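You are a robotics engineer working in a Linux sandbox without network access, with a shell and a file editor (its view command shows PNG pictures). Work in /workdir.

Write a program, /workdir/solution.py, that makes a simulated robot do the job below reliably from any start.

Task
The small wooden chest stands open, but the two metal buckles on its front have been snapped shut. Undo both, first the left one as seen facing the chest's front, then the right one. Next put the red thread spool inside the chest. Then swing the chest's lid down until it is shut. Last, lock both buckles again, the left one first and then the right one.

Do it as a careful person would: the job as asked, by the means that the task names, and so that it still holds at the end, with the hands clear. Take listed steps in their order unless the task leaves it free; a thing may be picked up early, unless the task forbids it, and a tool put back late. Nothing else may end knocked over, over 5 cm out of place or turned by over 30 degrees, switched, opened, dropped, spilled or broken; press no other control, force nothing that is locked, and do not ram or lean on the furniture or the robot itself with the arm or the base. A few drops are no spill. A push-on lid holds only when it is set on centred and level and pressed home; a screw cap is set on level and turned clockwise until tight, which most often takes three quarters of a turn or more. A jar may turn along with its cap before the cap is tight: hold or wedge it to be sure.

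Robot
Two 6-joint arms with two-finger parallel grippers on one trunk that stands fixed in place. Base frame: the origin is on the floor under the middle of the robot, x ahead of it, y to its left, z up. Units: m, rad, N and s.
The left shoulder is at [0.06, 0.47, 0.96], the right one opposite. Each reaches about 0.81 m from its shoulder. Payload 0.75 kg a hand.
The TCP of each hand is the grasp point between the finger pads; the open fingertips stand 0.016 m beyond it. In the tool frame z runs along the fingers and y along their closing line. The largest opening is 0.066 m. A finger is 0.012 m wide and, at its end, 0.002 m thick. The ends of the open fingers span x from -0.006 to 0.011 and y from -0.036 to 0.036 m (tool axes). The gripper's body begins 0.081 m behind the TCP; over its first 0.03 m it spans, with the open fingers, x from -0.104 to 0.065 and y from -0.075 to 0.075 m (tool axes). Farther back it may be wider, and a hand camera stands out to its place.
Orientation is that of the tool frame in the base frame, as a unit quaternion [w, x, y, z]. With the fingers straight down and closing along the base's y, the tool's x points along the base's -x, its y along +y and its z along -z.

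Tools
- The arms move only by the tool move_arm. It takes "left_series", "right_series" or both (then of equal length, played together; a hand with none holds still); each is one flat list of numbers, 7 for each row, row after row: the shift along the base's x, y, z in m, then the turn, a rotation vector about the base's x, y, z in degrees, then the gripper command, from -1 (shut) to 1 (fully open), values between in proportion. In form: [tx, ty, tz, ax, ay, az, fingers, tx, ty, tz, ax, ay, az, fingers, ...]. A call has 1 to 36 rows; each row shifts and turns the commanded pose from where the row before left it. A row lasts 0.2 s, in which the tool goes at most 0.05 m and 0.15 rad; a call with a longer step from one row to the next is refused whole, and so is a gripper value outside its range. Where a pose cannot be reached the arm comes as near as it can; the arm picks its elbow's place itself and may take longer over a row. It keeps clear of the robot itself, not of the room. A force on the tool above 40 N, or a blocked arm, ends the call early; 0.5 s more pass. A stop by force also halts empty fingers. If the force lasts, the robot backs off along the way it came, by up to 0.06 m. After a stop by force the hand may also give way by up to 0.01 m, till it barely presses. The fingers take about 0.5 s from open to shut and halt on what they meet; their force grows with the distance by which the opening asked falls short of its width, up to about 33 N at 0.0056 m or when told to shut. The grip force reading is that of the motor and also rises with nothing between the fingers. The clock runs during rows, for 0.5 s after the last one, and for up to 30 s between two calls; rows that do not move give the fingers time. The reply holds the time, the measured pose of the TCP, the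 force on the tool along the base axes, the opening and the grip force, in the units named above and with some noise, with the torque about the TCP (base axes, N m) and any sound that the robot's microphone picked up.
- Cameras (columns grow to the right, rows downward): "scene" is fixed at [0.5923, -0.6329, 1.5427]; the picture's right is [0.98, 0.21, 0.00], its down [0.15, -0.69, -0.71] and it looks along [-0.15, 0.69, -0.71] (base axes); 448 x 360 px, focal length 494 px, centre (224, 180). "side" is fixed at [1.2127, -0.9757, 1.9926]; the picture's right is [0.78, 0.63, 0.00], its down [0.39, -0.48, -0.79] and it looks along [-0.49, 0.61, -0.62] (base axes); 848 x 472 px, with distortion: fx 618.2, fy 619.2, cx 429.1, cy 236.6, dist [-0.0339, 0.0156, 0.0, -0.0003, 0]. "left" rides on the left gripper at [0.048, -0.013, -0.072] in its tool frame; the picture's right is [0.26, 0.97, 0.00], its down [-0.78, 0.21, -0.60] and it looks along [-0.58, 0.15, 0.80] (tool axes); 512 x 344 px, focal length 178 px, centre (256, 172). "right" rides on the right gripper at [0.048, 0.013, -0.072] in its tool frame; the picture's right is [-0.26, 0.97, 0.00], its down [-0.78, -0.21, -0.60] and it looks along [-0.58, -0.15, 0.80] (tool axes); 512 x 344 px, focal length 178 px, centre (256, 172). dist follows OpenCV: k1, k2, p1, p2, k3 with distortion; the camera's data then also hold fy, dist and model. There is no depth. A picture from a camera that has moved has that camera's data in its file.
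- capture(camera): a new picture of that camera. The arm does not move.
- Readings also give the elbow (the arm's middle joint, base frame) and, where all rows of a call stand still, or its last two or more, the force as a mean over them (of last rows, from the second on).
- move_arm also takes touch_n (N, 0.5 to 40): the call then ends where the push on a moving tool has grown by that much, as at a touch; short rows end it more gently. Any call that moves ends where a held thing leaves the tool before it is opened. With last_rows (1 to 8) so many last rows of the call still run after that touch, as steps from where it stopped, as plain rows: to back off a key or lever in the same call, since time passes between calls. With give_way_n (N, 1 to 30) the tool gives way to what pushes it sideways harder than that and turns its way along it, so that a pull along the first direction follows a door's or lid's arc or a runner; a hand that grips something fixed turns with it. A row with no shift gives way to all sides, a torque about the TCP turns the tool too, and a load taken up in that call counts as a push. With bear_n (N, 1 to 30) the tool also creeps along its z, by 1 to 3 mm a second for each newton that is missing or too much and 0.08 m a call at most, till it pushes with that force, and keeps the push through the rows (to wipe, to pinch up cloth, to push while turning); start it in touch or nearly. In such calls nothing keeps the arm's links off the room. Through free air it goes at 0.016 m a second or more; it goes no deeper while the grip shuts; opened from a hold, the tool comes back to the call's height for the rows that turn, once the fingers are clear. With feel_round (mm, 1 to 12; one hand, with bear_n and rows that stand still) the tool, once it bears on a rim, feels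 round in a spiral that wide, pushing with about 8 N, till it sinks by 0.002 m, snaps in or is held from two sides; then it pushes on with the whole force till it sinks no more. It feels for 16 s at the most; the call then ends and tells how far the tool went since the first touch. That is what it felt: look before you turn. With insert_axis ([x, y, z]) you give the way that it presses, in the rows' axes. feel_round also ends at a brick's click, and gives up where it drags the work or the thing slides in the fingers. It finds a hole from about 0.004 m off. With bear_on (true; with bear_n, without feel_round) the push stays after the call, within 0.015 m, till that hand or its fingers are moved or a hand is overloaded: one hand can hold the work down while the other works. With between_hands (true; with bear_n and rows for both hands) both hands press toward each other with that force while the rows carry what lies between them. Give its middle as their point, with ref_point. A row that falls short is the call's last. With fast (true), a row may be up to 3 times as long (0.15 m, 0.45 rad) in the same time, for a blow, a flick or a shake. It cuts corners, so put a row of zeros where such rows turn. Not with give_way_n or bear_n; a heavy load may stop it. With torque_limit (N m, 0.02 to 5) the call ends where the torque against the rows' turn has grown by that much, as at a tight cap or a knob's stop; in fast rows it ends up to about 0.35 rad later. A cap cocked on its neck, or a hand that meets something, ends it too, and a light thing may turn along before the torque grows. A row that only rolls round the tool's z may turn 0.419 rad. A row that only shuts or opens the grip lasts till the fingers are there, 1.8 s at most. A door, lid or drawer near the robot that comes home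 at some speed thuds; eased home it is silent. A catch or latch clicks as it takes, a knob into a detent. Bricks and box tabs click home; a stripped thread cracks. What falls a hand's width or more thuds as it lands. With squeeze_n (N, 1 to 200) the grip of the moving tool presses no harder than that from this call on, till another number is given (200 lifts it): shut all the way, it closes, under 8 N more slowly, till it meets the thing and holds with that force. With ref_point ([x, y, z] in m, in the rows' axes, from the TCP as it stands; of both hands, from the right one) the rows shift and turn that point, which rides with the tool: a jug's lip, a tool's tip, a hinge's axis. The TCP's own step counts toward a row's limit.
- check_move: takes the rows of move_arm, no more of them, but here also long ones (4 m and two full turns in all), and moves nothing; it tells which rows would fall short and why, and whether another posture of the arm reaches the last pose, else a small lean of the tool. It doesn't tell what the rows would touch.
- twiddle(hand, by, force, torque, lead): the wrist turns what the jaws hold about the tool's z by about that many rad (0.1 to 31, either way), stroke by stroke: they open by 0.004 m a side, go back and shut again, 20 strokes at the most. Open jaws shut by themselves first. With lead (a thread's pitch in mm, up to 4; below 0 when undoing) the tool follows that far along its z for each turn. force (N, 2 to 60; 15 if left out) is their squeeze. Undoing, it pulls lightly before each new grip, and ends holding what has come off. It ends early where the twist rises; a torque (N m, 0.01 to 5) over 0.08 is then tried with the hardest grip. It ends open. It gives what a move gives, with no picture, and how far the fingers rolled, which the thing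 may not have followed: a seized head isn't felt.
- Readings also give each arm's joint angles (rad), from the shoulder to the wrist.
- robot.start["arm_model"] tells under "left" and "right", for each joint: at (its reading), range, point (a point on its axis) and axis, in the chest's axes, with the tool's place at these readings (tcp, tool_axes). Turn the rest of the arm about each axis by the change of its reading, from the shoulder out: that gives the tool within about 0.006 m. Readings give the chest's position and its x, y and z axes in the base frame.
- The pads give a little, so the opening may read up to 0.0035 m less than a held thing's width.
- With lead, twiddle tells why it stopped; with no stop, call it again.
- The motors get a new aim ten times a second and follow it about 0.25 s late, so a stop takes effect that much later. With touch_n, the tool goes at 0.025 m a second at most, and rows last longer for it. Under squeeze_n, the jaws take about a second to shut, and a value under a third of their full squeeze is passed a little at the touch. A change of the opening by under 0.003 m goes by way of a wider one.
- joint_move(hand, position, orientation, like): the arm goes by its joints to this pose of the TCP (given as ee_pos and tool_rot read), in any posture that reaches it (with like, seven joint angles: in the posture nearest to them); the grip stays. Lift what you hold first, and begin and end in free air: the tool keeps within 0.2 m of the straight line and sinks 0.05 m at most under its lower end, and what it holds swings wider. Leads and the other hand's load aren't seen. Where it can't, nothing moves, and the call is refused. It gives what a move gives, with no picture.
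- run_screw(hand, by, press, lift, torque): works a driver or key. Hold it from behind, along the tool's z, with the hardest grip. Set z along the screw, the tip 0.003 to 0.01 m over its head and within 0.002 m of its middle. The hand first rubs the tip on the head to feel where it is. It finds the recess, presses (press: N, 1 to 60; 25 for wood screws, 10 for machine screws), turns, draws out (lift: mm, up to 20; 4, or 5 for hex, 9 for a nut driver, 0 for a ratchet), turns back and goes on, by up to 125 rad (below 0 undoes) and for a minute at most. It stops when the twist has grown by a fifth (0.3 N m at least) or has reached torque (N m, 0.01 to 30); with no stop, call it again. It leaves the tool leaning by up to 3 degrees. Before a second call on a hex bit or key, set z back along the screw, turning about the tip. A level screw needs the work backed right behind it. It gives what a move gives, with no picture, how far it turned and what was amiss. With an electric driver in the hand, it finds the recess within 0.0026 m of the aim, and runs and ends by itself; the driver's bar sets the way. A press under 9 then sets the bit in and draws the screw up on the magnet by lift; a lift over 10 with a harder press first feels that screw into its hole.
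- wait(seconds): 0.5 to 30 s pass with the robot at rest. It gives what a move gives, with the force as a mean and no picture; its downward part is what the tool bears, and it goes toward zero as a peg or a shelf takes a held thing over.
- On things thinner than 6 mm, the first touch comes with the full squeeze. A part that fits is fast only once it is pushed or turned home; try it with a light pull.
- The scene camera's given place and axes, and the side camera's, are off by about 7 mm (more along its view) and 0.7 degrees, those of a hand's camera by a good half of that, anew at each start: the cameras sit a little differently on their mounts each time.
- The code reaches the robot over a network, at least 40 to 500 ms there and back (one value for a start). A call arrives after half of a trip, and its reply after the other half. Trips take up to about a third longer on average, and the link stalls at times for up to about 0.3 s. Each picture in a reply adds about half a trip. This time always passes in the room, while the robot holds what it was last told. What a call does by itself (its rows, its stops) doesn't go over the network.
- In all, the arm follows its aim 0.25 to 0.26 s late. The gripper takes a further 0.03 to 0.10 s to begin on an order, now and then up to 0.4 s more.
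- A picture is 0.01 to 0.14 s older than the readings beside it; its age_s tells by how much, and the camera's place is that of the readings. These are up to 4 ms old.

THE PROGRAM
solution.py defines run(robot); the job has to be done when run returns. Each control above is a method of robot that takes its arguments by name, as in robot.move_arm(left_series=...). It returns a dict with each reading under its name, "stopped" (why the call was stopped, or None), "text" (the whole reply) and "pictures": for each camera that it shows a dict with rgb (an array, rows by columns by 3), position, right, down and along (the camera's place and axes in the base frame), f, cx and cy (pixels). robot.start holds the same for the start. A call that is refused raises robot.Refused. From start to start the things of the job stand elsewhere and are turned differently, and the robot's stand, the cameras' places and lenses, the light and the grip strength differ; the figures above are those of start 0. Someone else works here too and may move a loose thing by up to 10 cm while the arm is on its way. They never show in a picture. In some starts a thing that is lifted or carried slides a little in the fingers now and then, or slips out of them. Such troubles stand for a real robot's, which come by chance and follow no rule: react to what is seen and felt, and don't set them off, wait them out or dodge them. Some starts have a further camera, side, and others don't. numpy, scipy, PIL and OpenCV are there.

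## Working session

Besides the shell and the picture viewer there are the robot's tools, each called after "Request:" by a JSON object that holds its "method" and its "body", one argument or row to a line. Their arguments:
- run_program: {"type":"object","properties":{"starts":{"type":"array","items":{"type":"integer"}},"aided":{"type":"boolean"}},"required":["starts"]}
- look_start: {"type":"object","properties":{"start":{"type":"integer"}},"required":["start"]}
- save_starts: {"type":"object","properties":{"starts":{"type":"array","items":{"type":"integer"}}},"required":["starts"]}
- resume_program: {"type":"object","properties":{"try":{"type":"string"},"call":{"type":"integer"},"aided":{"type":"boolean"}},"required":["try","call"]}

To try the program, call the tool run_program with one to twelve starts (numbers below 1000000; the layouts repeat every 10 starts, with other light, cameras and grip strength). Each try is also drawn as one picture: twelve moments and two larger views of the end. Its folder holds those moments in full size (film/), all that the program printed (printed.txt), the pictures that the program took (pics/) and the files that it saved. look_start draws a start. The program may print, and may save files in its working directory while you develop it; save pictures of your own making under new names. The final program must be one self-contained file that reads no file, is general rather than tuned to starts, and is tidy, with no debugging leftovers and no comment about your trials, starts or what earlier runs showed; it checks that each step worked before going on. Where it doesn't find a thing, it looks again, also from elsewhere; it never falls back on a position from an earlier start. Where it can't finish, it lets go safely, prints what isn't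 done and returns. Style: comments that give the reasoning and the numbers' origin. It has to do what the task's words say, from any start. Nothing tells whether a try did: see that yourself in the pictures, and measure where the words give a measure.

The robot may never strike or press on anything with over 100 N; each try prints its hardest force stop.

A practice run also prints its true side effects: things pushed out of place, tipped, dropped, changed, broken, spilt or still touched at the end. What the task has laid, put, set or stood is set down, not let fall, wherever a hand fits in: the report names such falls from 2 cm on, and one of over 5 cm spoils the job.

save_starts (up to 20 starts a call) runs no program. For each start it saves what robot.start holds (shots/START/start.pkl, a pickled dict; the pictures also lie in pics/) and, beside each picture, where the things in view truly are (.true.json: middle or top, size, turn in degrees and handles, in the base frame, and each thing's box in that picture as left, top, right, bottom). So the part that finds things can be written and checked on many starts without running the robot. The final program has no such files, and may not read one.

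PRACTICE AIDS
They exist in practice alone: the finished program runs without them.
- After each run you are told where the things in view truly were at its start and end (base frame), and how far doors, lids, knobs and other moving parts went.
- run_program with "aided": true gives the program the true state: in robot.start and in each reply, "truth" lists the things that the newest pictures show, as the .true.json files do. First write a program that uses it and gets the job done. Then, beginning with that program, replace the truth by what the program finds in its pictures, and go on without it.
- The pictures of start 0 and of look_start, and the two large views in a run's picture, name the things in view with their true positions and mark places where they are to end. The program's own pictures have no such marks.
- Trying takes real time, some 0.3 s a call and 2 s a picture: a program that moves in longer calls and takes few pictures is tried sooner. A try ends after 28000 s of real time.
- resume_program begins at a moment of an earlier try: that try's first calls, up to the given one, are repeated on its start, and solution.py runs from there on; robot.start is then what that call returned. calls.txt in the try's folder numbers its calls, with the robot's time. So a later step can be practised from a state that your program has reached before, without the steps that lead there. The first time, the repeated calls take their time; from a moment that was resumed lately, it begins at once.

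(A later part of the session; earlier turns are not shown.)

```bash
cd /workdir; ls src dev; wc -l src/*; cat dev/mk.sh; cat src/10_head.py src/20_arm.py
```

```text
dev:
a2.py
a3.py
arm1.py
b1.py
b2.py
base.py
bk.py
bs.py
cv.py
dbg.py
dbg_old.py
dry.py
e1.py
e2.py
e3.py
e4.py
e5.py
e6.py
e7.py
e8.py
e9.py
f1.pkl
f1.py
f2.pkl
f2.py
f3.pkl
f3.py
fr.py
fr2.py
fr3.py
fr4.py
fr5.py
g1.py
g2.py
kin.py
lib0.py
mk.sh
mont.py
ov.py
pn.py
q1.py
sp.py
src_old
t1.py
trk.py
v1.py
v10.py
v2.py
v3.py
v4.py
v5.py
v6.py
v7.py
v8.py
v9.py
vis0.py
x1.py
z1.py
z2.py
z3.py
z4.py
z5.py
z6.py
z7.py
z8.py

src:
10_head.py
20_arm.py
30_vision.py
32_search.py
40_world.py
50_buckles.py
60_spool.py
70_lid.py
80_job.py
   95 src/10_head.py
  148 src/20_arm.py
  256 src/30_vision.py
  149 src/32_search.py
  166 src/40_world.py
   80 src/50_buckles.py
   96 src/60_spool.py
  111 src/70_lid.py
   39 src/80_job.py
 1140 total
#!/bin/bash
# mk.sh [dbg]: build solution.py, with the logging layer if asked
cd /workdir; cat src/[0-8]*.py ${1:+dev/dbg.py} ${2:+dev/$2} > solution.py; python3 -m py_compile solution.py && date
"""Undo a chest's two buckles, put the red spool in, shut the lid, lock up again.

The arm's readings are off by millimetres and degrees, while a buckle is only
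20 mm long. So everything is planned in the chest's own frame, and the hand
cameras measure where the fingers truly are in it, by fitting the chest's edges
and the fingers' edges to each picture.

Chest frame: origin on the table under the chest's middle, u to the right as
seen facing its front, v towards its back, w up. Lengths are in metres.
"""
import cv2
import numpy as np
from scipy.ndimage import binary_dilation
from scipy.spatial.transform import Rotation

# The chest's measures come from fitting its edges in pictures from many sides.
HALF_U, HALF_V, RIM, WALL = 0.181, 0.087, 0.147, 0.008
LID_HEIGHT, LID_OPEN = 0.033, 95.0
LID_HINGE = np.array([0.0, 0.088, RIM])
BAND_U, BAND_THICK = 0.1535, 0.0015     # inner edge of the leather corner bands
BUCKLE_U = {"left": -0.1665, "right": 0.1665}
BUCKLE_V, BUCKLE_W = -0.093, 0.066      # the buckles' hinge
BUCKLE_LENGTH = 0.020                   # from the hinge to the outer bar
LOOP_WIDTH = 0.0365                     # the opening with a loop's side wires pinched
LOCKED, UNDONE = 170.0, 0.0             # degrees up from hanging straight down
BOX_TOP = 0.109                         # the closed box that fills the chest's right third
SPOOL_RADIUS, SPOOL_HALF = 0.014, 0.0215
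THREAD_RADIUS, THREAD_HALF = 0.0125, 0.018
UP = np.array([0.0, 0.0, 1.0])
TABLE_Z = 0.76                          # first guess, refined with the chest's pose

# Tool frame: the middle of the fingertips' end edge, and the widest opening.
TIP = np.array([0.0026, 0.0, 0.016])
MAX_GAP = 0.066
FULL_SQUEEZE = 200      # lifts the limit on the grip

# Postures to start the search for joint angles from.
HOME_POSTURE = np.array([0.0, -0.34, 1.58, 0.0, 1.9, 0.0])
ELBOW_BENT = np.array([0.4, 0.3, 2.2, -0.4, -1.0, 0.3])     # wrist tipped up, for a level hand


class Failed(Exception):
    """A step can't be finished; the text says why."""


class OutOfReach(Failed):
    """The arm has no posture for a pose."""


def unit(v):
    return np.asarray(v, float) / np.linalg.norm(v)


def turn(vector):
    """Rotation matrix of a rotation vector."""
    return cv2.Rodrigues(np.asarray(vector, float))[0]


def turn_between(start, end):
    """Rotation vector that takes one orientation to another."""
    return Rotation.from_matrix(end @ start.T).as_rotvec()


def about_u(degrees):
    return turn([np.radians(degrees), 0, 0])


def about_w(degrees):
    return turn([0, 0, np.radians(degrees)])


def tool_axes(pitch, yaw=0.0, roll=0.0):
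    """Fingers along v and closing along u, then dipped, swung and rolled (degrees)."""
    level = np.array([[0.0, -1, 0], [0, 0, 1], [-1, 0, 0]])
    return about_w(yaw) @ about_u(-pitch) @ level @ about_w(roll)


def shifted(pose, delta):
    """A pose moved by a shift (3 numbers) and a rotation vector (3 numbers)."""
    return pose[0] + delta[:3], turn(delta[3:]) @ pose[1]


def pose_change(start, end):
    return np.r_[end[0] - start[0], turn_between(start[1], end[1])]


def on_lid(points, angle):
    """Where points of the shut lid are when it stands open by angle degrees."""
    return (np.asarray(points, float) - LID_HINGE) @ about_u(-angle).T + LID_HINGE


def over_chest(point):
    return bool(abs(point[0]) < HALF_U and abs(point[1]) < HALF_V)


# ---------------------------------------------------------------- the arms

class Arm:
    """One arm in its own readings: its kinematics, and its joints' friction."""

    JOINTS = [0, 1, 3, 4, 5, 6]     # the third of the seven readings is no joint
    # A joint sticks while reading minus command is within a band (rad). The
    # shoulder's and elbow's bands are wide and offset by gravity. These are
    # typical edges, for a rising and a falling angle, measured in free moves.
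    BAND = np.array([[-3, 2, 0, -4, -6, -4], [3, 44, 22, 3, 6, 4]]) * 1e-3

    def __init__(self, robot, hand):
        self.hand = hand
        model = robot.start["arm_model"][hand]
        trunk = np.array(robot.start["chest position"])
        self.at = np.array(model["at"])[self.JOINTS]
        self.limits = np.array(model["range"])[self.JOINTS]
        self.points = np.array(model["point"])[self.JOINTS] + trunk
        self.axes = np.array([unit(model["axis"][j]) for j in self.JOINTS])
        self.tcp = np.array(model["tcp"]) + trunk
        self.tcp_axes = Rotation.from_matrix(np.array(model["tool_axes"]).T).as_matrix()
        self.band, self.grip = self.BAND, 1.0
        self.read(robot.start)
        self.halt()

    def forward(self, q, jacobian=False):
        """Pose of the TCP at these joint angles."""
        axes, shift, joints = np.eye(3), np.zeros(3), []
        for point, axis, angle in zip(self.points, self.axes, q - self.at):
            joints.append((axes @ point + shift, axes @ axis))
            step = turn(axis * angle)
            shift = shift + axes @ (point - step @ point)
            axes = axes @ step
        pose = axes @ self.tcp + shift, axes @ self.tcp_axes
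        if not jacobian:
            return pose
        points, directions = np.array(joints).transpose(1, 0, 2)
        return pose, np.vstack([np.cross(directions, pose[0] - points).T, directions.T])

    def inverse(self, pose, q):
        """Joint angles near q for a pose, with room left for the friction's lead."""
        low, high = self.limits[:, 0] + 0.05, self.limits[:, 1] - 0.05
        low[2] = 0.42       # the elbow is straight at 0.2 rad, and weak close to that
        for _ in range(80):
            now, jac = self.forward(q, jacobian=True)
            error = pose_change(now, pose)
            if np.linalg.norm(error) < 3e-5:
                return q
            step = jac.T @ np.linalg.solve(jac @ jac.T + 2e-5 * np.eye(6), error)
            q = np.clip(q + step * min(1.0, 0.2 / np.abs(step).max()), low, high)
        raise OutOfReach(f"the {self.hand} arm can't reach {np.round(pose[0], 3)}")

    def read(self, reply):
        self.gap = reply[self.hand + "_finger_gap"]
        # The angles are rounded to 1 mrad; the TCP's reading is finer and refines them.
        q = np.array(reply[self.hand + "_joint angles"])[self.JOINTS]
        pose, jac = self.forward(q, jacobian=True)
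        miss = np.array(reply[self.hand + "_ee_pos"]) - pose[0]
        self.q = q + jac[:3].T @ np.linalg.solve(jac[:3] @ jac[:3].T + 3e-3 * np.eye(3), miss)

    def halt(self):
        """After a stop, the robot commands the pose that it measures."""
        self.command, self.lag = self.forward(self.q), np.zeros(6)

    def commands(self, postures):
        """Poses to command so that the joints pass these postures in spite of friction."""
        self.goal, self.travel, commands = self.q, np.zeros(6), []
        for posture in postures:
            step, self.goal = posture - self.goal, posture
            self.travel = np.where(step * self.travel >= 0, self.travel + step, step)
            self.lag = np.select([self.travel > 0.0015, self.travel < -0.0015], self.band, self.lag)
            commands.append(self.forward(posture - self.lag))
        return commands

    def learn_friction(self):
        """What a move through free air fell short by is friction, so the band is refined."""
        miss = np.where(np.abs(self.travel) > 0.002, np.clip(self.q - self.goal, -0.015, 0.015), 0)
        band = self.band + miss * np.where([self.travel > 0, self.travel < 0], 0.5, 0.15)
        self.band = np.clip(band, self.BAND - 0.025, self.BAND + 0.025)


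class Body:
    """The robot's controls, with both arms kept up to date by every reply."""

    def __init__(self, robot):
        self.robot = robot
        self.arms = {hand: Arm(robot, hand) for hand in ("left", "right")}
        self.clicks = 0

    def call(self, control, **arguments):
        try:
            reply = getattr(self.robot, control)(**arguments)
        except self.robot.Refused as refusal:
            raise Failed(f"{control} was refused: {refusal}") from refusal
        for arm in self.arms.values():
            if arm.hand + "_ee_pos" in reply:       # a picture comes without readings
                arm.read(reply)
        self.clicks += "click" in reply.get("text", "")
        return reply

    def play(self, rows, **options):
        """Play a list of rows for each hand that moves; False if the robot stopped early."""
        for first in range(0, max(map(len, rows.values())), 36):
            series = {hand + "_series": np.ravel(own[first:first + 36]).tolist()
                      for hand, own in rows.items()}
            if self.call("move_arm", **series, **options)["stopped"]:
                for hand in rows:
                    self.arms[hand].halt()
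                return False
        return True

    def follow(self, postures, **options):
        """Take each hand that moves through its list of postures, all in step."""
        arms = [self.arms[hand] for hand in postures]
        rows = {hand: [] for hand in postures}
        for targets in zip(*[arm.commands(postures[arm.hand]) for arm in arms]):
            changes = np.array([pose_change(arm.command, t) for arm, t in zip(arms, targets)])
            # A row may go 0.05 m and 0.15 rad.
            sizes = np.linalg.norm(changes.reshape(-1, 2, 3), axis=2) / [0.049, 0.148]
            count = int(sizes.max()) + 1
            for arm, step, target in zip(arms, changes / count, targets):
                rows[arm.hand] += [[*step[:3], *np.degrees(step[3:]), arm.grip]] * count
                arm.command = target
        return self.play(rows, **options)

    def aim_fingers(self, hand, gap):
        """Let the fingers go to this opening during the next move."""
        self.arms[hand].grip = 2 * gap / MAX_GAP - 1

    def grip(self, hand, gap, **options):
        """Take the fingers to this opening now, and return the one that they reach."""
        self.aim_fingers(hand, gap)
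        self.play({hand: [[0, 0, 0, 0, 0, 0, self.arms[hand].grip]] * 2}, **options)
        return self.arms[hand].gap

    def jump(self, hand, q):
        """Go to a posture through free air; this also makes the command known exactly."""
        arm = self.arms[hand]
        position, axes = arm.forward(q)
        reply = self.call("joint_move", hand=hand, position=position.tolist(),
                          orientation=np.roll(Rotation.from_matrix(axes).as_quat(), 1).tolist(),
                          like=np.insert(q, 2, 0).tolist())
        if reply["stopped"]:
            arm.halt()
            raise Failed(reply["stopped"])
        arm.command, arm.lag = (position, axes), arm.q - q
```

```bash
cd /workdir; cat src/30_vision.py src/32_search.py
```

```text
# ---------------------------------------------------------------- fitting edges

def softness(rgb):
    """How many times wider a picture's edges are than a sharp camera's (1 to about 1.5).

    Smoothing by 2 pixels leaves a sharp edge 0.39 of its slope, and a soft one more.
    """
    grey = rgb.astype(np.float32).mean(2)
    fine, coarse = (np.hypot(*np.gradient(cv2.GaussianBlur(grey, (0, 0), s))) for s in (0.6, 2))
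    crests = (coarse > np.percentile(coarse, 97)) & (fine > 0.85 * cv2.dilate(fine, None))
    return max(1.0, np.median(coarse[crests] / fine[crests]) / 0.39)


class Picture:
    """A camera's picture. Poses given to it are (place, axes) of the camera."""

    def __init__(self, data):
        self.rgb = data["rgb"]
        self.smooth = cv2.GaussianBlur(self.rgb.astype(np.float32), (0, 0), 0.6)
        self.softness = softness(self.rgb)
        self.focal = np.array([data["f"], data.get("fy", data["f"])])
        self.centre = np.array([data["cx"], data["cy"]]) - 0.5
        self.dist = np.array(data["dist"]) if data.get("dist") is not None else np.zeros(5)
        axes = np.c_[data["right"], data["down"], data["along"]]
        self.given = np.array(data["position"]), Rotation.from_matrix(axes).as_matrix()
        self.covered = np.zeros(self.rgb.shape[:2], np.uint8)

    def project(self, pose, points):
        """Pixels of points; those behind the camera land far outside the picture."""
        local = (np.asarray(points, float) - pose[0]) @ pose[1]
        plane = local[..., :2] / np.maximum(local[..., 2:], 0.004)
        if self.dist.any():
            r2 = np.minimum((plane ** 2).sum(-1, keepdims=True), 1.5)
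            plane = plane * (1 + self.dist[0] * r2 + self.dist[1] * r2 ** 2)
        return plane * self.focal + self.centre + 1e4 * (local[..., 2:] < 0.004)

    def ray(self, pose, pixel):
        plane = (np.asarray(pixel, float) - self.centre) / self.focal
        r2 = plane @ plane
        return pose[1] @ unit([*plane / (1 + self.dist[0] * r2 + self.dist[1] * r2 ** 2), 1])

    def shows(self, pixels):
        """Which pixels are in the picture and not covered."""
        size = np.array(self.covered.shape[::-1])
        x, y = np.moveaxis(np.clip(np.round(pixels), 0, size - 1).astype(int), -1, 0)
        return ((pixels > 2) & (pixels < size - 3)).all(-1) & (self.covered[y, x] == 0)

    def cover(self, pose, points, margin=3):
        """Leave out the part of the picture in which a convex body is seen."""
        hull = cv2.convexHull(self.project(pose, points).astype(np.int32))
        cv2.fillConvexPoly(self.covered, hull, 1)
        cv2.polylines(self.covered, [hull], True, 1, 2 * margin)


ANY_SIDE = (0, 0, 0)


class Shape:
    """Straight edges (start, end, way to the brighter side), and blocks that hide them."""

    def __init__(self, edges, blocks=()):
        self.edges = np.array(edges, float)
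        self.blocks = blocks        # (lowest corner, highest corner, lid angle)

    def hidden(self, eye, points):
        hidden = np.zeros(points.shape[:-1], bool)
        for low, high, angle in self.blocks:
            start = on_lid(eye, -angle)
            way = on_lid(points, -angle) - start + 1e-9
            # Blocks are taken 0.8 mm smaller, so that they don't hide their own edges.
            a, b = (np.add(low, 8e-4) - start) / way, (np.add(high, -8e-4) - start) / way
            enter, leave = np.minimum(a, b).max(-1), np.maximum(a, b).min(-1)
            hidden |= (enter < leave) & (enter < 1) & (leave > 0)
        return hidden

    def pieces(self, picture, pose, length):
        """The edges' visible parts, cut into pieces about length pixels long."""
        along = np.linspace(0, 1, 150)[:, None]
        points = self.edges[:, None, 0] * (1 - along) + self.edges[:, None, 1] * along
        pixels = picture.project(pose, points)
        visible = picture.shows(pixels) & ~self.hidden(pose[0], points)
        pieces = []
        for edge, pts, pix, seen in zip(self.edges, points, pixels, visible):
            bounds = np.flatnonzero(np.diff(np.r_[0, seen, 0])).reshape(-1, 2)
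            for first, last in bounds:
                run = np.linalg.norm(pix[first:last] - pix[first], axis=1)
                count = int(run[-1] / length + 0.55)
                cuts = first + np.searchsorted(run, np.linspace(0, run[-1] - 1e-6, count + 1))
                pieces += [(pts[a], pts[b], edge[2]) for a, b in zip(cuts, cuts[1:]) if b > a]
        return np.array(pieces).reshape(-1, 3, 3)


def chest_shape(lid):
    """The chest with its lid at this angle; None leaves the lid out."""
    a, b, band = HALF_U, HALF_V, HALF_V + BAND_THICK
    edges = [((-0.15, -b, 0), (0.15, -b, 0), (0, -1, -1))]
    for s in (-1, 1):
        edges += [((s * 0.156, -band, 0), (s * 0.177, -band, 0), (0, -1, -1)),
                  ((s * a, -band + 7e-4, 0), (s * a, -band + 7e-4, 0.06), ANY_SIDE),
                  ((s * BAND_U, -band, 0.002), (s * BAND_U, -band, 0.06), ANY_SIDE),
                  ((s * a, -b, 0.102), (s * a, -b, RIM), ANY_SIDE),
                  ((s * a, -b, 0), (s * a, b, 0), (s, 0, -1)),
                  ((s * a, b, 0), (s * a, b, RIM), ANY_SIDE),
                  ((s * a, -b, RIM), (s * a, b, RIM), ANY_SIDE)]
    edges.append(((-0.15, -b, RIM), (0.15, -b, RIM), ANY_SIDE))
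    i, j = a - WALL, b - WALL
    blocks = [((-a, -b, 0), (a, -j, RIM), 0), ((-a, j, 0), (a, b, RIM), 0),
              ((-a, -b, 0), (-i, b, RIM), 0), ((i, -b, 0), (a, b, RIM), 0),
              ((-a, -b, 0), (a, b, 0.02), 0)]
    # The rim's top catches more light than the walls inside.
    edges += [((-i, -j, RIM), (i, -j, RIM), (0, -1, 0)), ((-i, j, RIM), (i, j, RIM), (0, 1, 1))]
    edges += [((s * i, -j, RIM), (s * i, j, RIM), (s, 0, 0)) for s in (-1, 1)]
    if lid is not None:
        top = RIM + LID_HEIGHT
        own = [((-0.15, -b, top), (0.15, -b, top), ANY_SIDE),
               ((-0.15, b, top), (0.15, b, top), ANY_SIDE)]
        for s in (-1, 1):
            own += [((s * a, -b, top), (s * a, b, top), ANY_SIDE),
                    ((s * a, -b, RIM), (s * a, -b, top), ANY_SIDE)]
        if lid > 5:
            # The hanging straps hide the front half of the lid's side walls.
            own += [((-0.15, -b, RIM), (0.15, -b, RIM), ANY_SIDE),
                    ((-0.15, -j, RIM), (0.15, -j, RIM), (0, -1, 0))]
            for s in (-1, 1):
                own += [((s * a, 0.01, RIM), (s * a, b, RIM), ANY_SIDE),
                        ((s * i, 0.01, RIM), (s * i, j, RIM), (s, 0, 0))]
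        edges += [(*on_lid([p, q], lid), about_u(-lid) @ side) for p, q, side in own]
        blocks += [((-a, -b, RIM), (a, -j, top), lid), ((-a, j, RIM), (a, b, top), lid),
                   ((-a, -b, RIM), (-i, b, top), lid), ((i, -b, RIM), (a, b, top), lid),
                   ((-a, -b, top - WALL), (a, b, top), lid)]
    return Shape(edges, blocks)


def on_finger(points, side, gap):
    """Tool-frame places of points given in mm on one finger (y outwards from its pad)."""
    return (np.array(points) / 1000 + [0, gap / 2, 0]) * [1, side, 1]


def finger_shape(gap):
    """The fingers' edges that a hand camera sees, triangulated over several openings."""
    outline = [((7.0, 0, 16.2), (-2.0, 0, 16.8), ANY_SIDE),        # the tip's end
               ((-2.4, 0, 17.0), (-23.0, 5.8, -40), ANY_SIDE),     # far edge
               ((7.2, 4.0, 16.0), (14.4, 20.0, -20), ANY_SIDE),    # near, outer edge
               ((1.3, 1.8, -0.5), (-17.7, 7.1, -53), (-1, 0, 0)),  # rim of the window
               ((1.3, 1.8, -0.5), (3.2, 3.9, -14), (1, 0, 0))]
    return Shape([(*on_finger([p, q], side, gap), bright)
                  for side in (-1, 1) for p, q, bright in outline])


def cover_fingers(picture, mount, gap):
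    blade = [(7.6, 0, 16.5), (-2.4, 0, 17), (7.4, 4, 16.5), (19, 28, -42), (17, 4, -38),
             (-33, 7, -62), (0, 7, -62)]
    root = [(x, y, z) for y in (5, 34)
            for x, z in ((17, -38), (25, -45), (26, -54), (16, -70), (-30, -70), (-26, -50))]
    for side in (-1, 1):
        for part in (blade, root):
            picture.cover(mount, on_finger(part, side, gap))


class Profiles:
    """Contrast across each piece of edge, out to reach pixels on both sides."""

    def __init__(self, picture, pose, pieces, reach):
        self.picture, self.pose, self.ends = picture, pose, pieces[:, :2]
        a, b = picture.project(pose, self.ends).transpose(1, 0, 2)
        self.middle = (a + b) / 2
        self.normal = (b - a)[:, ::-1] * [-1, 1] / np.linalg.norm(b - a, axis=1)[:, None]
        steps = np.arange(-reach - 1, reach + 1.01, 0.5)
        line = a[:, None] + np.linspace(0, 1, 12)[:, None] * (b - a)[:, None]
        grid = line[:, :, None] + steps[:, None] * self.normal[:, None, None]
        grid = grid.reshape(-1, len(steps), 2).astype(np.float32)
        colour = cv2.remap(picture.smooth, grid, None, cv2.INTER_LINEAR,
                           borderMode=cv2.BORDER_REPLICATE)
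        colour = colour.reshape(len(a), 12, len(steps), 3).mean(1)
        change = colour[:, 2:] - colour[:, :-2]
        centre = self.ends.mean(1)
        bright = picture.project(pose, centre + pieces[:, 2] * 1e-3) - picture.project(pose, centre)
        wrong_way = change.mean(2) * (bright * self.normal).sum(1)[:, None] < 0
        self.offsets = steps[1:-1]
        self.slope = np.where(wrong_way, 0, np.sqrt((change ** 2).mean(2)))
        # Relative to the brightness around, so that light and shade don't matter.
        around = cv2.blur(colour.mean(2), (9, 1))[:, 1:-1] + 15
        self.contrast = picture.softness * self.slope / around

    def expected(self, pose):
        """How far each piece would lie along its normal with the camera at pose."""
        return ((self.picture.project(pose, self.ends).mean(1) - self.middle) * self.normal).sum(1)

    def jacobian(self):
        return np.array([self.expected(shifted(self.pose, d)) / 1e-5 for d in np.eye(6) * 1e-5]).T

    def peaks(self):
        """Offset and weight (0 to 1) of each piece's four clearest edges."""
        s = self.slope
        height = np.where((s[:, 1:-1] > s[:, :-2]) & (s[:, 1:-1] >= s[:, 2:]),
                          self.contrast[:, 1:-1], 0)
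        best, row = np.argsort(-height, axis=1)[:, :4], np.arange(len(s))[:, None]
        a, b, c = s[row, best], s[row, best + 1], s[row, best + 2]
        offset = self.offsets[best + 1] + 0.25 * (a - c) / np.minimum(a - 2 * b + c, -1e-6)
        return np.where(height[row, best] > 0, offset, 0), edge_weight(height[row, best])


def edge_weight(contrast):
    """Wood grain stays under a contrast of about 0.06; true edges are above it."""
    return contrast ** 2 / (contrast ** 2 + 0.06 ** 2)


def rough_pose(picture, shape, pose, spread):
    """The most promising change of pose, by a random search within the spread."""
    pieces = shape.pieces(picture, pose, 18)
    if len(pieces) < 8:
        return np.zeros(6)
    profiles = Profiles(picture, pose, pieces, 45)
    worth = cv2.GaussianBlur(edge_weight(0.75 * profiles.contrast), (25, 1), 3.5)
    scale, random = np.linalg.cholesky(spread), np.random.default_rng(0)
    effect = profiles.jacobian() @ scale
    tries = np.r_[np.zeros((1, 6)), random.normal(size=(6000, 6))]
    for shrink in 0.35 * 0.7 ** np.arange(6):
        place = np.round((tries @ effect.T - profiles.offsets[0]) * 2).astype(int)
        value = worth[np.arange(len(pieces)), np.clip(place, 0, worth.shape[1] - 1)].mean(1)
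        best = tries[np.argsort(0.002 * (tries ** 2).sum(1) - value)[:100]]
        tries = np.r_[best, np.repeat(best, 30, 0) + random.normal(size=(3000, 6)) * shrink]
    return scale @ best[0]


def refine_pose(picture, shape, pose, spread, delta):
    """Robust fit of the edges, from pose changed by delta and with spread as its prior.

    Returns the change, its covariance, and the share of the edges that was found.
    """
    prior = np.linalg.inv(spread)
    for reach, sigma in ((7, 3.0), (4, 1.5), (3, 0.8)):
        now = shifted(pose, delta)
        pieces = shape.pieces(picture, now, 12)
        if len(pieces) < 12:
            return np.zeros(6), spread, 0.0
        profiles = Profiles(picture, now, pieces, reach)
        (offsets, weights), jac = profiles.peaks(), profiles.jacobian()
        for _ in range(8):
            misses = offsets - profiles.expected(shifted(pose, delta))[:, None]
            fits = weights * np.exp(-0.5 * (misses / sigma) ** 2)
            pick = np.arange(len(fits)), fits.argmax(1)
            weighted = jac.T * fits[pick] / sigma ** 2
            information = weighted @ jac + prior
            delta = delta + np.linalg.solve(information, weighted @ misses[pick] - prior @ delta)
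    return delta, np.linalg.inv(information), fits[pick].mean()


def fit_pose(picture, shape, pose, spread):
    """The better of the fits from the expected pose and from a search around it."""
    prior = np.linalg.inv(spread)
    fits = [refine_pose(picture, shape, pose, spread, start)
            for start in (np.zeros(6), rough_pose(picture, shape, pose, spread))]
    return max(fits, key=lambda fit: fit[2] - 0.002 * fit[0] @ prior @ fit[0])


# ---------------------------------------------------------------- finding things

def in_frame(pose, frame):
    """A base-frame pose as seen from a chest that stands at (x, y, z, yaw)."""
    axes = turn([0, 0, frame[3]])
    return (pose[0] - frame[:3]) @ axes, axes.T @ pose[1]


def edge_maps(picture):
    """How much each pixel's surroundings look like an edge, for 8 ways of its normal."""
    dx, dy = (cv2.blur(cv2.Sobel(picture.smooth, -1, *order, scale=1 / 8), (3, 3))
              for order in ((1, 0), (0, 1)))
    brightness = cv2.blur(picture.smooth.mean(2), (5, 5)) + 15
    across = [np.sqrt(((dx * np.cos(a) + dy * np.sin(a)) ** 2).mean(2)) / brightness
              for a in np.arange(8) * np.pi / 8]
    # Clutter has contrast in all directions, an edge in only one.
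    return np.array([cv2.GaussianBlur(edge_weight(np.maximum(a - 1.5 * across[i - 4], 0)), (0, 0), 2)
                     for i, a in enumerate(across)])


def chest_candidates(picture, lid, count=6):
    """The likeliest places (x, y, z, yaw) of the chest anywhere in the arms' reach."""
    maps, shape = edge_maps(picture), chest_shape(lid)
    size = np.array(maps.shape[:0:-1])
    grid = np.mgrid[0.3:0.8:0.014, -0.45:0.45:0.014, TABLE_Z:TABLE_Z + 1].reshape(3, -1).T
    eye, axes = picture.given
    middle = eye + axes[:, 2] * (TABLE_Z + RIM - eye[2]) / axes[2, 2]
    scored = []
    for yaw in np.radians(np.arange(-180, 1, 4)):     # all ways in which its front faces the robot
        # Which edges show, and which way they run, hardly depends on the place.
        view = in_frame(picture.given, np.array([*middle[:2], TABLE_Z, yaw]))
        ends = shape.pieces(picture, view, 14)[:, :2]
        run = np.diff(picture.project(view, ends), axis=1)[:, 0]
        way = np.round(np.arctan2(-run[:, 0], run[:, 1]) * 8 / np.pi).astype(int) % 8
        pixels = picture.project(picture.given, grid[:, None] + ends.mean(1) @ turn([0, 0, yaw]).T)
        x, y = np.moveaxis(np.clip(np.round(pixels), 0, size - 1).astype(int), -1, 0)
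        score = (maps[way, y, x] * picture.shows(pixels)).mean(1)
        scored += [(score[i], np.r_[grid[i], yaw]) for i in np.argsort(-score)[:30]]
    best = []
    for _, frame in sorted(scored, key=lambda entry: -entry[0]):
        if all(np.linalg.norm((frame - other) * [1, 1, 1, 0.2]) > 0.03 for other in best):
            best.append(frame)
    return best[:count]


def on_buckle(side, angle, radius=BUCKLE_LENGTH):
    """A point on the middle line of a buckle's loop that stands at this angle."""
    angle = np.radians(angle)
    return np.array([BUCKLE_U[side], BUCKLE_V - radius * np.sin(angle),
                     BUCKLE_W - radius * np.cos(angle)])


def bar_scores(picture, side, angles):
    """How much each angle's place of the buckle's shiny outer bar looks like it.

    The bar is brighter than what lies 3.5 mm to both sides, over its middle 22 mm.
    """
    scores = []
    for angle in angles:
        middle = on_buckle(side, angle) + 0.0012 * UP      # it shines on its upper side
        across = unit(np.cross([1, 0, 0], middle - picture.pose[0]))
        points = (middle + np.linspace(-0.011, 0.011, 15)[:, None] * [1, 0, 0]
                  + np.array([-0.0035, 0, 0.0035])[:, None, None] * across)
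        pixels = picture.project(picture.pose, points)
        above, on, below = cv2.remap(picture.smooth, pixels.astype(np.float32), None,
                                     cv2.INTER_LINEAR).mean(2)
        ridge = (on - np.maximum(above, below)) / (on + 20)
        scores.append(np.mean(np.where(picture.shows(pixels).all(0), ridge, 0)))
    return np.array(scores)


def lid_scores(picture, angles):
    """For each angle of the lid: the edges that show as they should, less those that don't."""
    scores = []
    for angle in angles:
        pieces = chest_shape(angle).pieces(picture, picture.pose, 14)
        weights = edge_weight(Profiles(picture, picture.pose, pieces, 1).contrast.max(1))
        scores.append(np.sum(weights - 0.45))
    return np.array(scores)


def red_blobs(picture):
    """Masks of the picture's pure red patches; reddish wood has more green than blue."""
    r, g, b = np.moveaxis(picture.smooth, 2, 0)
    red = (np.maximum(g, b) < 0.68 * r) & (np.abs(g - b) < 0.14 * r) & (r > 45)
    _, labels, stats, _ = cv2.connectedComponentsWithStats(
        (red & (picture.covered == 0)).astype(np.uint8))
    largest = 1 + np.argsort(-stats[1:, cv2.CC_STAT_AREA])[:12]
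    # Blur fades a patch's outermost pixels, so they are added again.
    return [binary_dilation(labels == i) & (picture.covered == 0)
            for i in largest if stats[i, cv2.CC_STAT_AREA] >= 12]


def thread_mask(picture, centre, axis):
    """Where the spool's thread would show, with the spool at centre and along axis."""
    side = unit(np.cross(axis, [0.3, 0.5, 0.8]))
    angles = np.linspace(0, 2 * np.pi, 20, endpoint=False)[:, None]
    ring = np.cos(angles) * side + np.sin(angles) * np.cross(axis, side)
    mask = np.zeros_like(picture.covered)

    def draw(radius, ends, value):
        points = np.concatenate([centre + radius * ring + end * axis for end in ends])
        pixels = np.round(picture.project(picture.pose, points) * 8).astype(np.int32)
        cv2.fillConvexPoly(mask, cv2.convexHull(pixels), value, cv2.LINE_8, 3)

    draw(THREAD_RADIUS, (-THREAD_HALF, THREAD_HALF), 1)
    facing = (picture.pose[0] - centre) @ axis
    if abs(facing) > THREAD_HALF:       # the nearer flange hides some of the thread
        draw(SPOOL_RADIUS, np.sign(facing) * np.array([THREAD_HALF, SPOOL_HALF]), 0)
    return (mask > 0) & (picture.covered == 0)


def overlap(a, b):
    return np.count_nonzero(a & b) / max(np.count_nonzero(a | b), 1)


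def spool_on(picture, blob, floor, axis):
    """Centre of a spool that rests on this level and shows as the blob, and how well it does."""
    height = floor + (SPOOL_HALF if axis[2] else SPOOL_RADIUS)

    def beneath(mask):
        moments = cv2.moments(mask.astype(np.uint8))
        ray = picture.ray(picture.pose, np.array([moments["m10"], moments["m01"]]) / moments["m00"])
        return picture.pose[0] + ray * (height - picture.pose[0][2]) / ray[2]

    centre = aim = beneath(blob)
    for _ in range(4):
        mask = thread_mask(picture, centre, axis)
        if not mask.any():
            return centre, 0.0
        centre = centre + aim - beneath(mask)
    return centre, overlap(mask, blob)


def spot_spool(picture):
    """(match, centre, axis) of the best spool in a picture, standing or lying, or None."""
    axes = [UP] + [about_w(a) @ [1, 0, 0] for a in range(0, 180, 15)]
    found = []
    for blob in red_blobs(picture):
        for floor, in_chest in ((0, False), (0.04, True), (BOX_TOP, True)):
            for axis in axes:
                centre, match = spool_on(picture, blob, floor, axis)
                if over_chest(centre) == in_chest and centre[1] < HALF_V and np.linalg.norm(centre) < 0.45:
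                    # Where both fit about as well, standing is the likelier.
                    found.append((match + 0.05 * axis[2], centre, axis))
    best = max(found, key=lambda entry: entry[0], default=None)
    return best if best and best[0] > 0.55 else None
```

```bash
cd /workdir; cat src/40_world.py src/50_buckles.py
```

```text
# ---------------------------------------------------------------- where things are

class World(Body):
    """Kalman filter for the chest's pose and for the errors of arms and cameras."""

    CHEST = slice(0, 4)     # x, y, z and yaw in the base frame
    PART = {"right": slice(4, 10), "left": slice(10, 16),       # true minus read joint angles
            "scene": slice(16, 22), "side": slice(22, 28)}      # true minus given camera pose
    # Right fits find 0.65 to 0.9 of the edges; wrong ones mostly under 0.55.
    GOOD_FIT, SURE_FIT = 0.6, 0.73

    def __init__(self, robot):
        super().__init__(robot)
        self.fixed_cameras = [name for name in ("scene", "side") if name in robot.start["pictures"]]
        self.lid = LID_OPEN
        self.carries_spool = False
        self.state = np.zeros(28)
        # The task's figures: tools are 2 to 6 degrees off, fixed cameras 7 mm and 0.7 degrees.
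        joints, camera = [0.015, 0.02, 0.02, 0.03, 0.04, 0.03], [0.008] * 3 + [0.01] * 3
        self.spread = np.diag([0, 0, 0.008, 0] + joints * 2 + camera * 2) ** 2
        self.mounts, self.finger_pictures, self.last_look = {}, {}, {}
        for hand, arm in self.arms.items():
            picture = Picture(robot.start["pictures"][hand])
            position, axes = arm.forward(arm.q)
            self.mounts[hand] = axes.T @ (picture.given[0] - position), axes.T @ picture.given[1]
            self.finger_pictures[hand] = [picture]
            self.last_look[hand] = arm.q
        self.given_mounts = dict(self.mounts)

    def tool(self, hand, state=None):
        """True pose of a hand's TCP in the chest frame."""
        state = self.state if state is None else state
        arm = self.arms[hand]
        return in_frame(arm.forward(arm.q + state[self.PART[hand]]), state[self.CHEST])

    def tip(self, hand):
        """True place of a hand's fingertips, and the tool's axes, in the chest frame."""
        position, axes = self.tool(hand)
        return position + axes @ TIP, axes

    def camera(self, name, picture, state=None):
        """True pose of a camera in the chest frame."""
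        state = self.state if state is None else state
        if name not in self.arms:
            return in_frame(shifted(picture.given, state[self.PART[name]]), state[self.CHEST])
        position, axes = self.tool(name, state)
        return position + axes @ self.mounts[name][0], axes @ self.mounts[name][1]

    def calibrate(self, hand):
        """Find where the camera sits on its hand, from how it sees the open fingers.

        In the mean of several pictures the fingers stay sharp and the rest fades.
        """
        pictures = self.finger_pictures[hand]
        mean = pictures[0]
        mean.smooth = np.mean([cv2.GaussianBlur(p.rgb.astype(np.float32), (0, 0), 0.6)
                               for p in pictures], axis=0)
        given = self.given_mounts[hand]
        delta, _, found = fit_pose(mean, finger_shape(MAX_GAP), given, np.eye(6) * 0.004 ** 2)
        if found > 0.55:
            self.mounts[hand] = shifted(given, delta)

    def capture(self, name):
        picture = Picture(self.call("capture", camera=name)["pictures"][name])
        if name in self.arms:
            arm, part = self.arms[name], self.PART[name]
            if arm.gap > MAX_GAP - 0.001 and len(self.finger_pictures[name]) < 6:
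                self.finger_pictures[name].append(picture)
                self.calibrate(name)
            cover_fingers(picture, self.mounts[name], arm.gap)
            # Play and sag make the joints' errors drift by some mrad as the arm moves.
            drift = 0.0015 + 0.012 * np.minimum(np.abs(arm.q - self.last_look[name]), 0.6)
            self.spread[part, part] += np.diag(drift ** 2)
            self.last_look[name] = arm.q
        picture.pose = self.camera(name, picture)
        return picture

    def doubt(self, distance):
        """The covariance that allows for the chest having been pushed about this far."""
        return self.spread + np.diag(np.r_[distance, distance, 0, 4 * distance, np.zeros(24)]) ** 2

    def fit(self, name, picture, state, spread):
        """Fit the chest in a picture: the share of edges found, the new state and covariance."""
        pose = self.camera(name, picture, state)
        jac = np.zeros((6, len(state)))
        for i in np.r_[self.CHEST, self.PART[name]]:
            nudged = state + 1e-5 * np.eye(len(state))[i]
            jac[:, i] = pose_change(pose, self.camera(name, picture, nudged)) / 1e-5
        before = jac @ spread @ jac.T + np.diag([2e-4] * 3 + [1e-3] * 3) ** 2
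        delta, after, found = fit_pose(picture, chest_shape(self.lid), pose, before)
        gain = spread @ jac.T @ np.linalg.inv(before)
        return found, state + gain @ delta, spread - gain @ (before - after) @ gain.T

    def accept(self, name, picture, fit):
        picture.fits = fit[0] > self.GOOD_FIT
        if picture.fits:
            self.state, self.spread = fit[1:]
        picture.pose = self.camera(name, picture)
        return picture

    def look(self, name):
        """Take a picture and learn from it, if the chest fits in it."""
        picture = self.capture(name)
        fit = self.fit(name, picture, self.state, self.spread)
        if fit[0] < self.SURE_FIT:
            pushed = self.fit(name, picture, self.state, self.doubt(0.012))
            fit = pushed if pushed[0] > fit[0] + 0.05 else fit
        return self.accept(name, picture, fit)

    def locate(self, hand):
        """A look that has to succeed, as the next move depends on it."""
        picture = self.look(hand)
        if not picture.fits:
            raise Failed(f"the {hand} hand's camera doesn't show the chest where it was")
        return picture

    def search(self, name):
        """Look for the chest anywhere in a fixed camera's picture; True if it is found."""
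        picture = self.capture(name)
        lid = 0.0 if self.lid is None else self.lid
        fits = [self.fit(name, picture, np.r_[frame, self.state[4:]], self.doubt(0.015))
                for frame in chest_candidates(picture, lid)]
        return self.accept(name, picture, max(fits, key=lambda fit: fit[0])).fits

    def posture(self, hand, tip, axes, near=None):
        """The joint readings at which the fingertips are at tip, in the chest frame."""
        arm, error = self.arms[hand], self.state[self.PART[hand]]
        near = arm.q if near is None else near
        frame = turn([0, 0, self.state[3]])
        pose = self.state[:3] + frame @ (tip - axes @ TIP), frame @ axes
        return arm.inverse(pose, near + error) - error

    def postures(self, hand, poses):
        """Postures for a row of (tip, axes) poses, each close to the one before."""
        postures = [self.arms[hand].q]
        for pose in poses:
            postures.append(self.posture(hand, *pose, near=postures[-1]))
        return postures[1:]

    def miss(self, hand, tip):
        return np.linalg.norm(self.tip(hand)[0] - tip)

    def sweep(self, hand, *waypoints, step=0.025, **options):
        """Go straight through (tip, axes) waypoints, in touch or not; False after a stop."""
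        start, poses = self.tip(hand), []
        for tip, axes in waypoints:
            change = pose_change(start, (np.array(tip), axes))
            count = int(max(np.linalg.norm(change[:3]) / step, np.linalg.norm(change[3:]) / 0.1)) + 1
            poses += [shifted(start, change * (i + 1) / count) for i in range(count)]
            start = poses[-1]
        return self.follow({hand: self.postures(hand, poses)}, **options)

    def move(self, hand, *waypoints, **options):
        """Go through free air, where friction alone leaves the hand 15 mm off at the most."""
        if not self.sweep(hand, *waypoints, **options) or self.miss(hand, waypoints[-1][0]) > 0.025:
            raise Failed(f"the {hand} hand was held up on its way")
        self.arms[hand].learn_friction()

    def reach(self, hand, pose, tolerance=0.0013, **options):
        """Move through free air to a pose, and make up for what the joints fall short."""
        for _ in range(4):
            self.move(hand, pose, **options)
            if self.miss(hand, pose[0]) < tolerance:
                break


# ---------------------------------------------------------------- the buckles

# The camera hangs under the fingers and the housing stands over them. Dipped by
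# 48 degrees, the one clears the table and the other the rim; the shut lid is
# higher than the rim and asks for 44.
OPEN_PITCH, SHUT_PITCH = 48, 44


def buckle_angle(world, side, axes):
    """A buckle's angle, from two heights: from one, two angles can look alike."""
    angles, scores = np.arange(-2.0, 175), 0
    world.aim_fingers("right", MAX_GAP)
    for height in (0.13, 0.075):
        world.move("right", ((BUCKLE_U[side], -0.138, height), axes), squeeze_n=FULL_SQUEEZE)
        scores = scores + bar_scores(world.locate("right"), side, angles)
    if scores.max() < 0.3:      # the bar scores about 0.5 in each picture, leather under 0.1
        raise Failed(f"the {side} buckle can't be made out")
    return angles[scores.argmax()]


def arc(start, end):
    """Angles from start to end, in steps of about 12 degrees (4 mm at the bar)."""
    return np.linspace(start, end, int(abs(end - start) / 12) + 2)[1:]


def line_up(world, pose, gap):
    """Stop 15 mm in front of a pose for a last look, then close in on it."""
    world.aim_fingers("right", 0.05)
    world.move("right", (pose[0] + [0, -0.015, 0.005], pose[1]))
    world.locate("right")
    if gap < 0.05:
        world.grip("right", gap)
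    world.reach("right", pose, step=0.004)
    if world.miss("right", pose[0]) > 0.005:
        raise Failed("the right hand doesn't get to the buckle")


def pull_loop(world, side, start, end, axes):
    """Pinch a loop by its two side wires and swing it; that works where it lies flat."""
    # The wires are held 16 mm from the hinge, just inside the fingertips' upper corner.
    first = on_buckle(side, start, 0.016) + axes @ [0.0015, 0, 0.003] + [0, 0.001, 0]
    line_up(world, (first, axes), 0.05)
    # A harder grip doesn't let the wires turn in the pads, and shoves the light chest.
    if abs(world.grip("right", 0, squeeze_n=4) - LOOP_WIDTH) < 0.005:
        offset = first - on_buckle(side, start)
        world.sweep("right", *[(on_buckle(side, a) + offset, axes) for a in arc(start, end)])
    world.grip("right", 0.05)


def push_loop(world, side, start, end, axes):
    """Push a loop that stands out by its bar, with the fingertips 13 mm apart."""
    # Down it goes under the fingers' ends; up on their upper edges, 5 mm from the ends.
    offset = axes @ ([0, 0, -0.002] if end < start else [0.0084, 0, 0.005])
    start += 20 * np.sign(start - end)
    line_up(world, (on_buckle(side, start) + offset, axes), 0.013)
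    world.sweep("right", *[(on_buckle(side, a) + offset, axes) for a in arc(start, end)])


def swing_buckle(world, side, goal):
    """Bring a buckle to LOCKED or UNDONE, looking at it after each stroke."""
    axes = tool_axes(OPEN_PITCH if goal == UNDONE else SHUT_PITCH)
    world.move("right", ((BUCKLE_U[side], -0.17, 0.17), axes))
    clicks = world.clicks
    for _ in range(7):
        angle = buckle_angle(world, side, axes)
        # The angle is seen to within 8 degrees, so a click has to confirm the lock.
        if abs(angle - goal) <= (12 if goal == UNDONE or world.clicks > clicks else 2):
            world.move("right", ((BUCKLE_U[side], -0.17, 0.17), axes))
            return
        if goal == UNDONE and angle > 135:
            pull_loop(world, side, angle, 100, axes)
        elif goal == LOCKED and angle < 95:
            pull_loop(world, side, angle, 118, axes)
        else:
            push_loop(world, side, angle, 6 if goal == UNDONE else 172, axes)
        world.spread = world.doubt(0.001)
        world.sweep("right", (world.tip("right")[0] + [0, -0.02, 0.005], axes))
    raise Failed(f"the {side} buckle doesn't go all the way")
```

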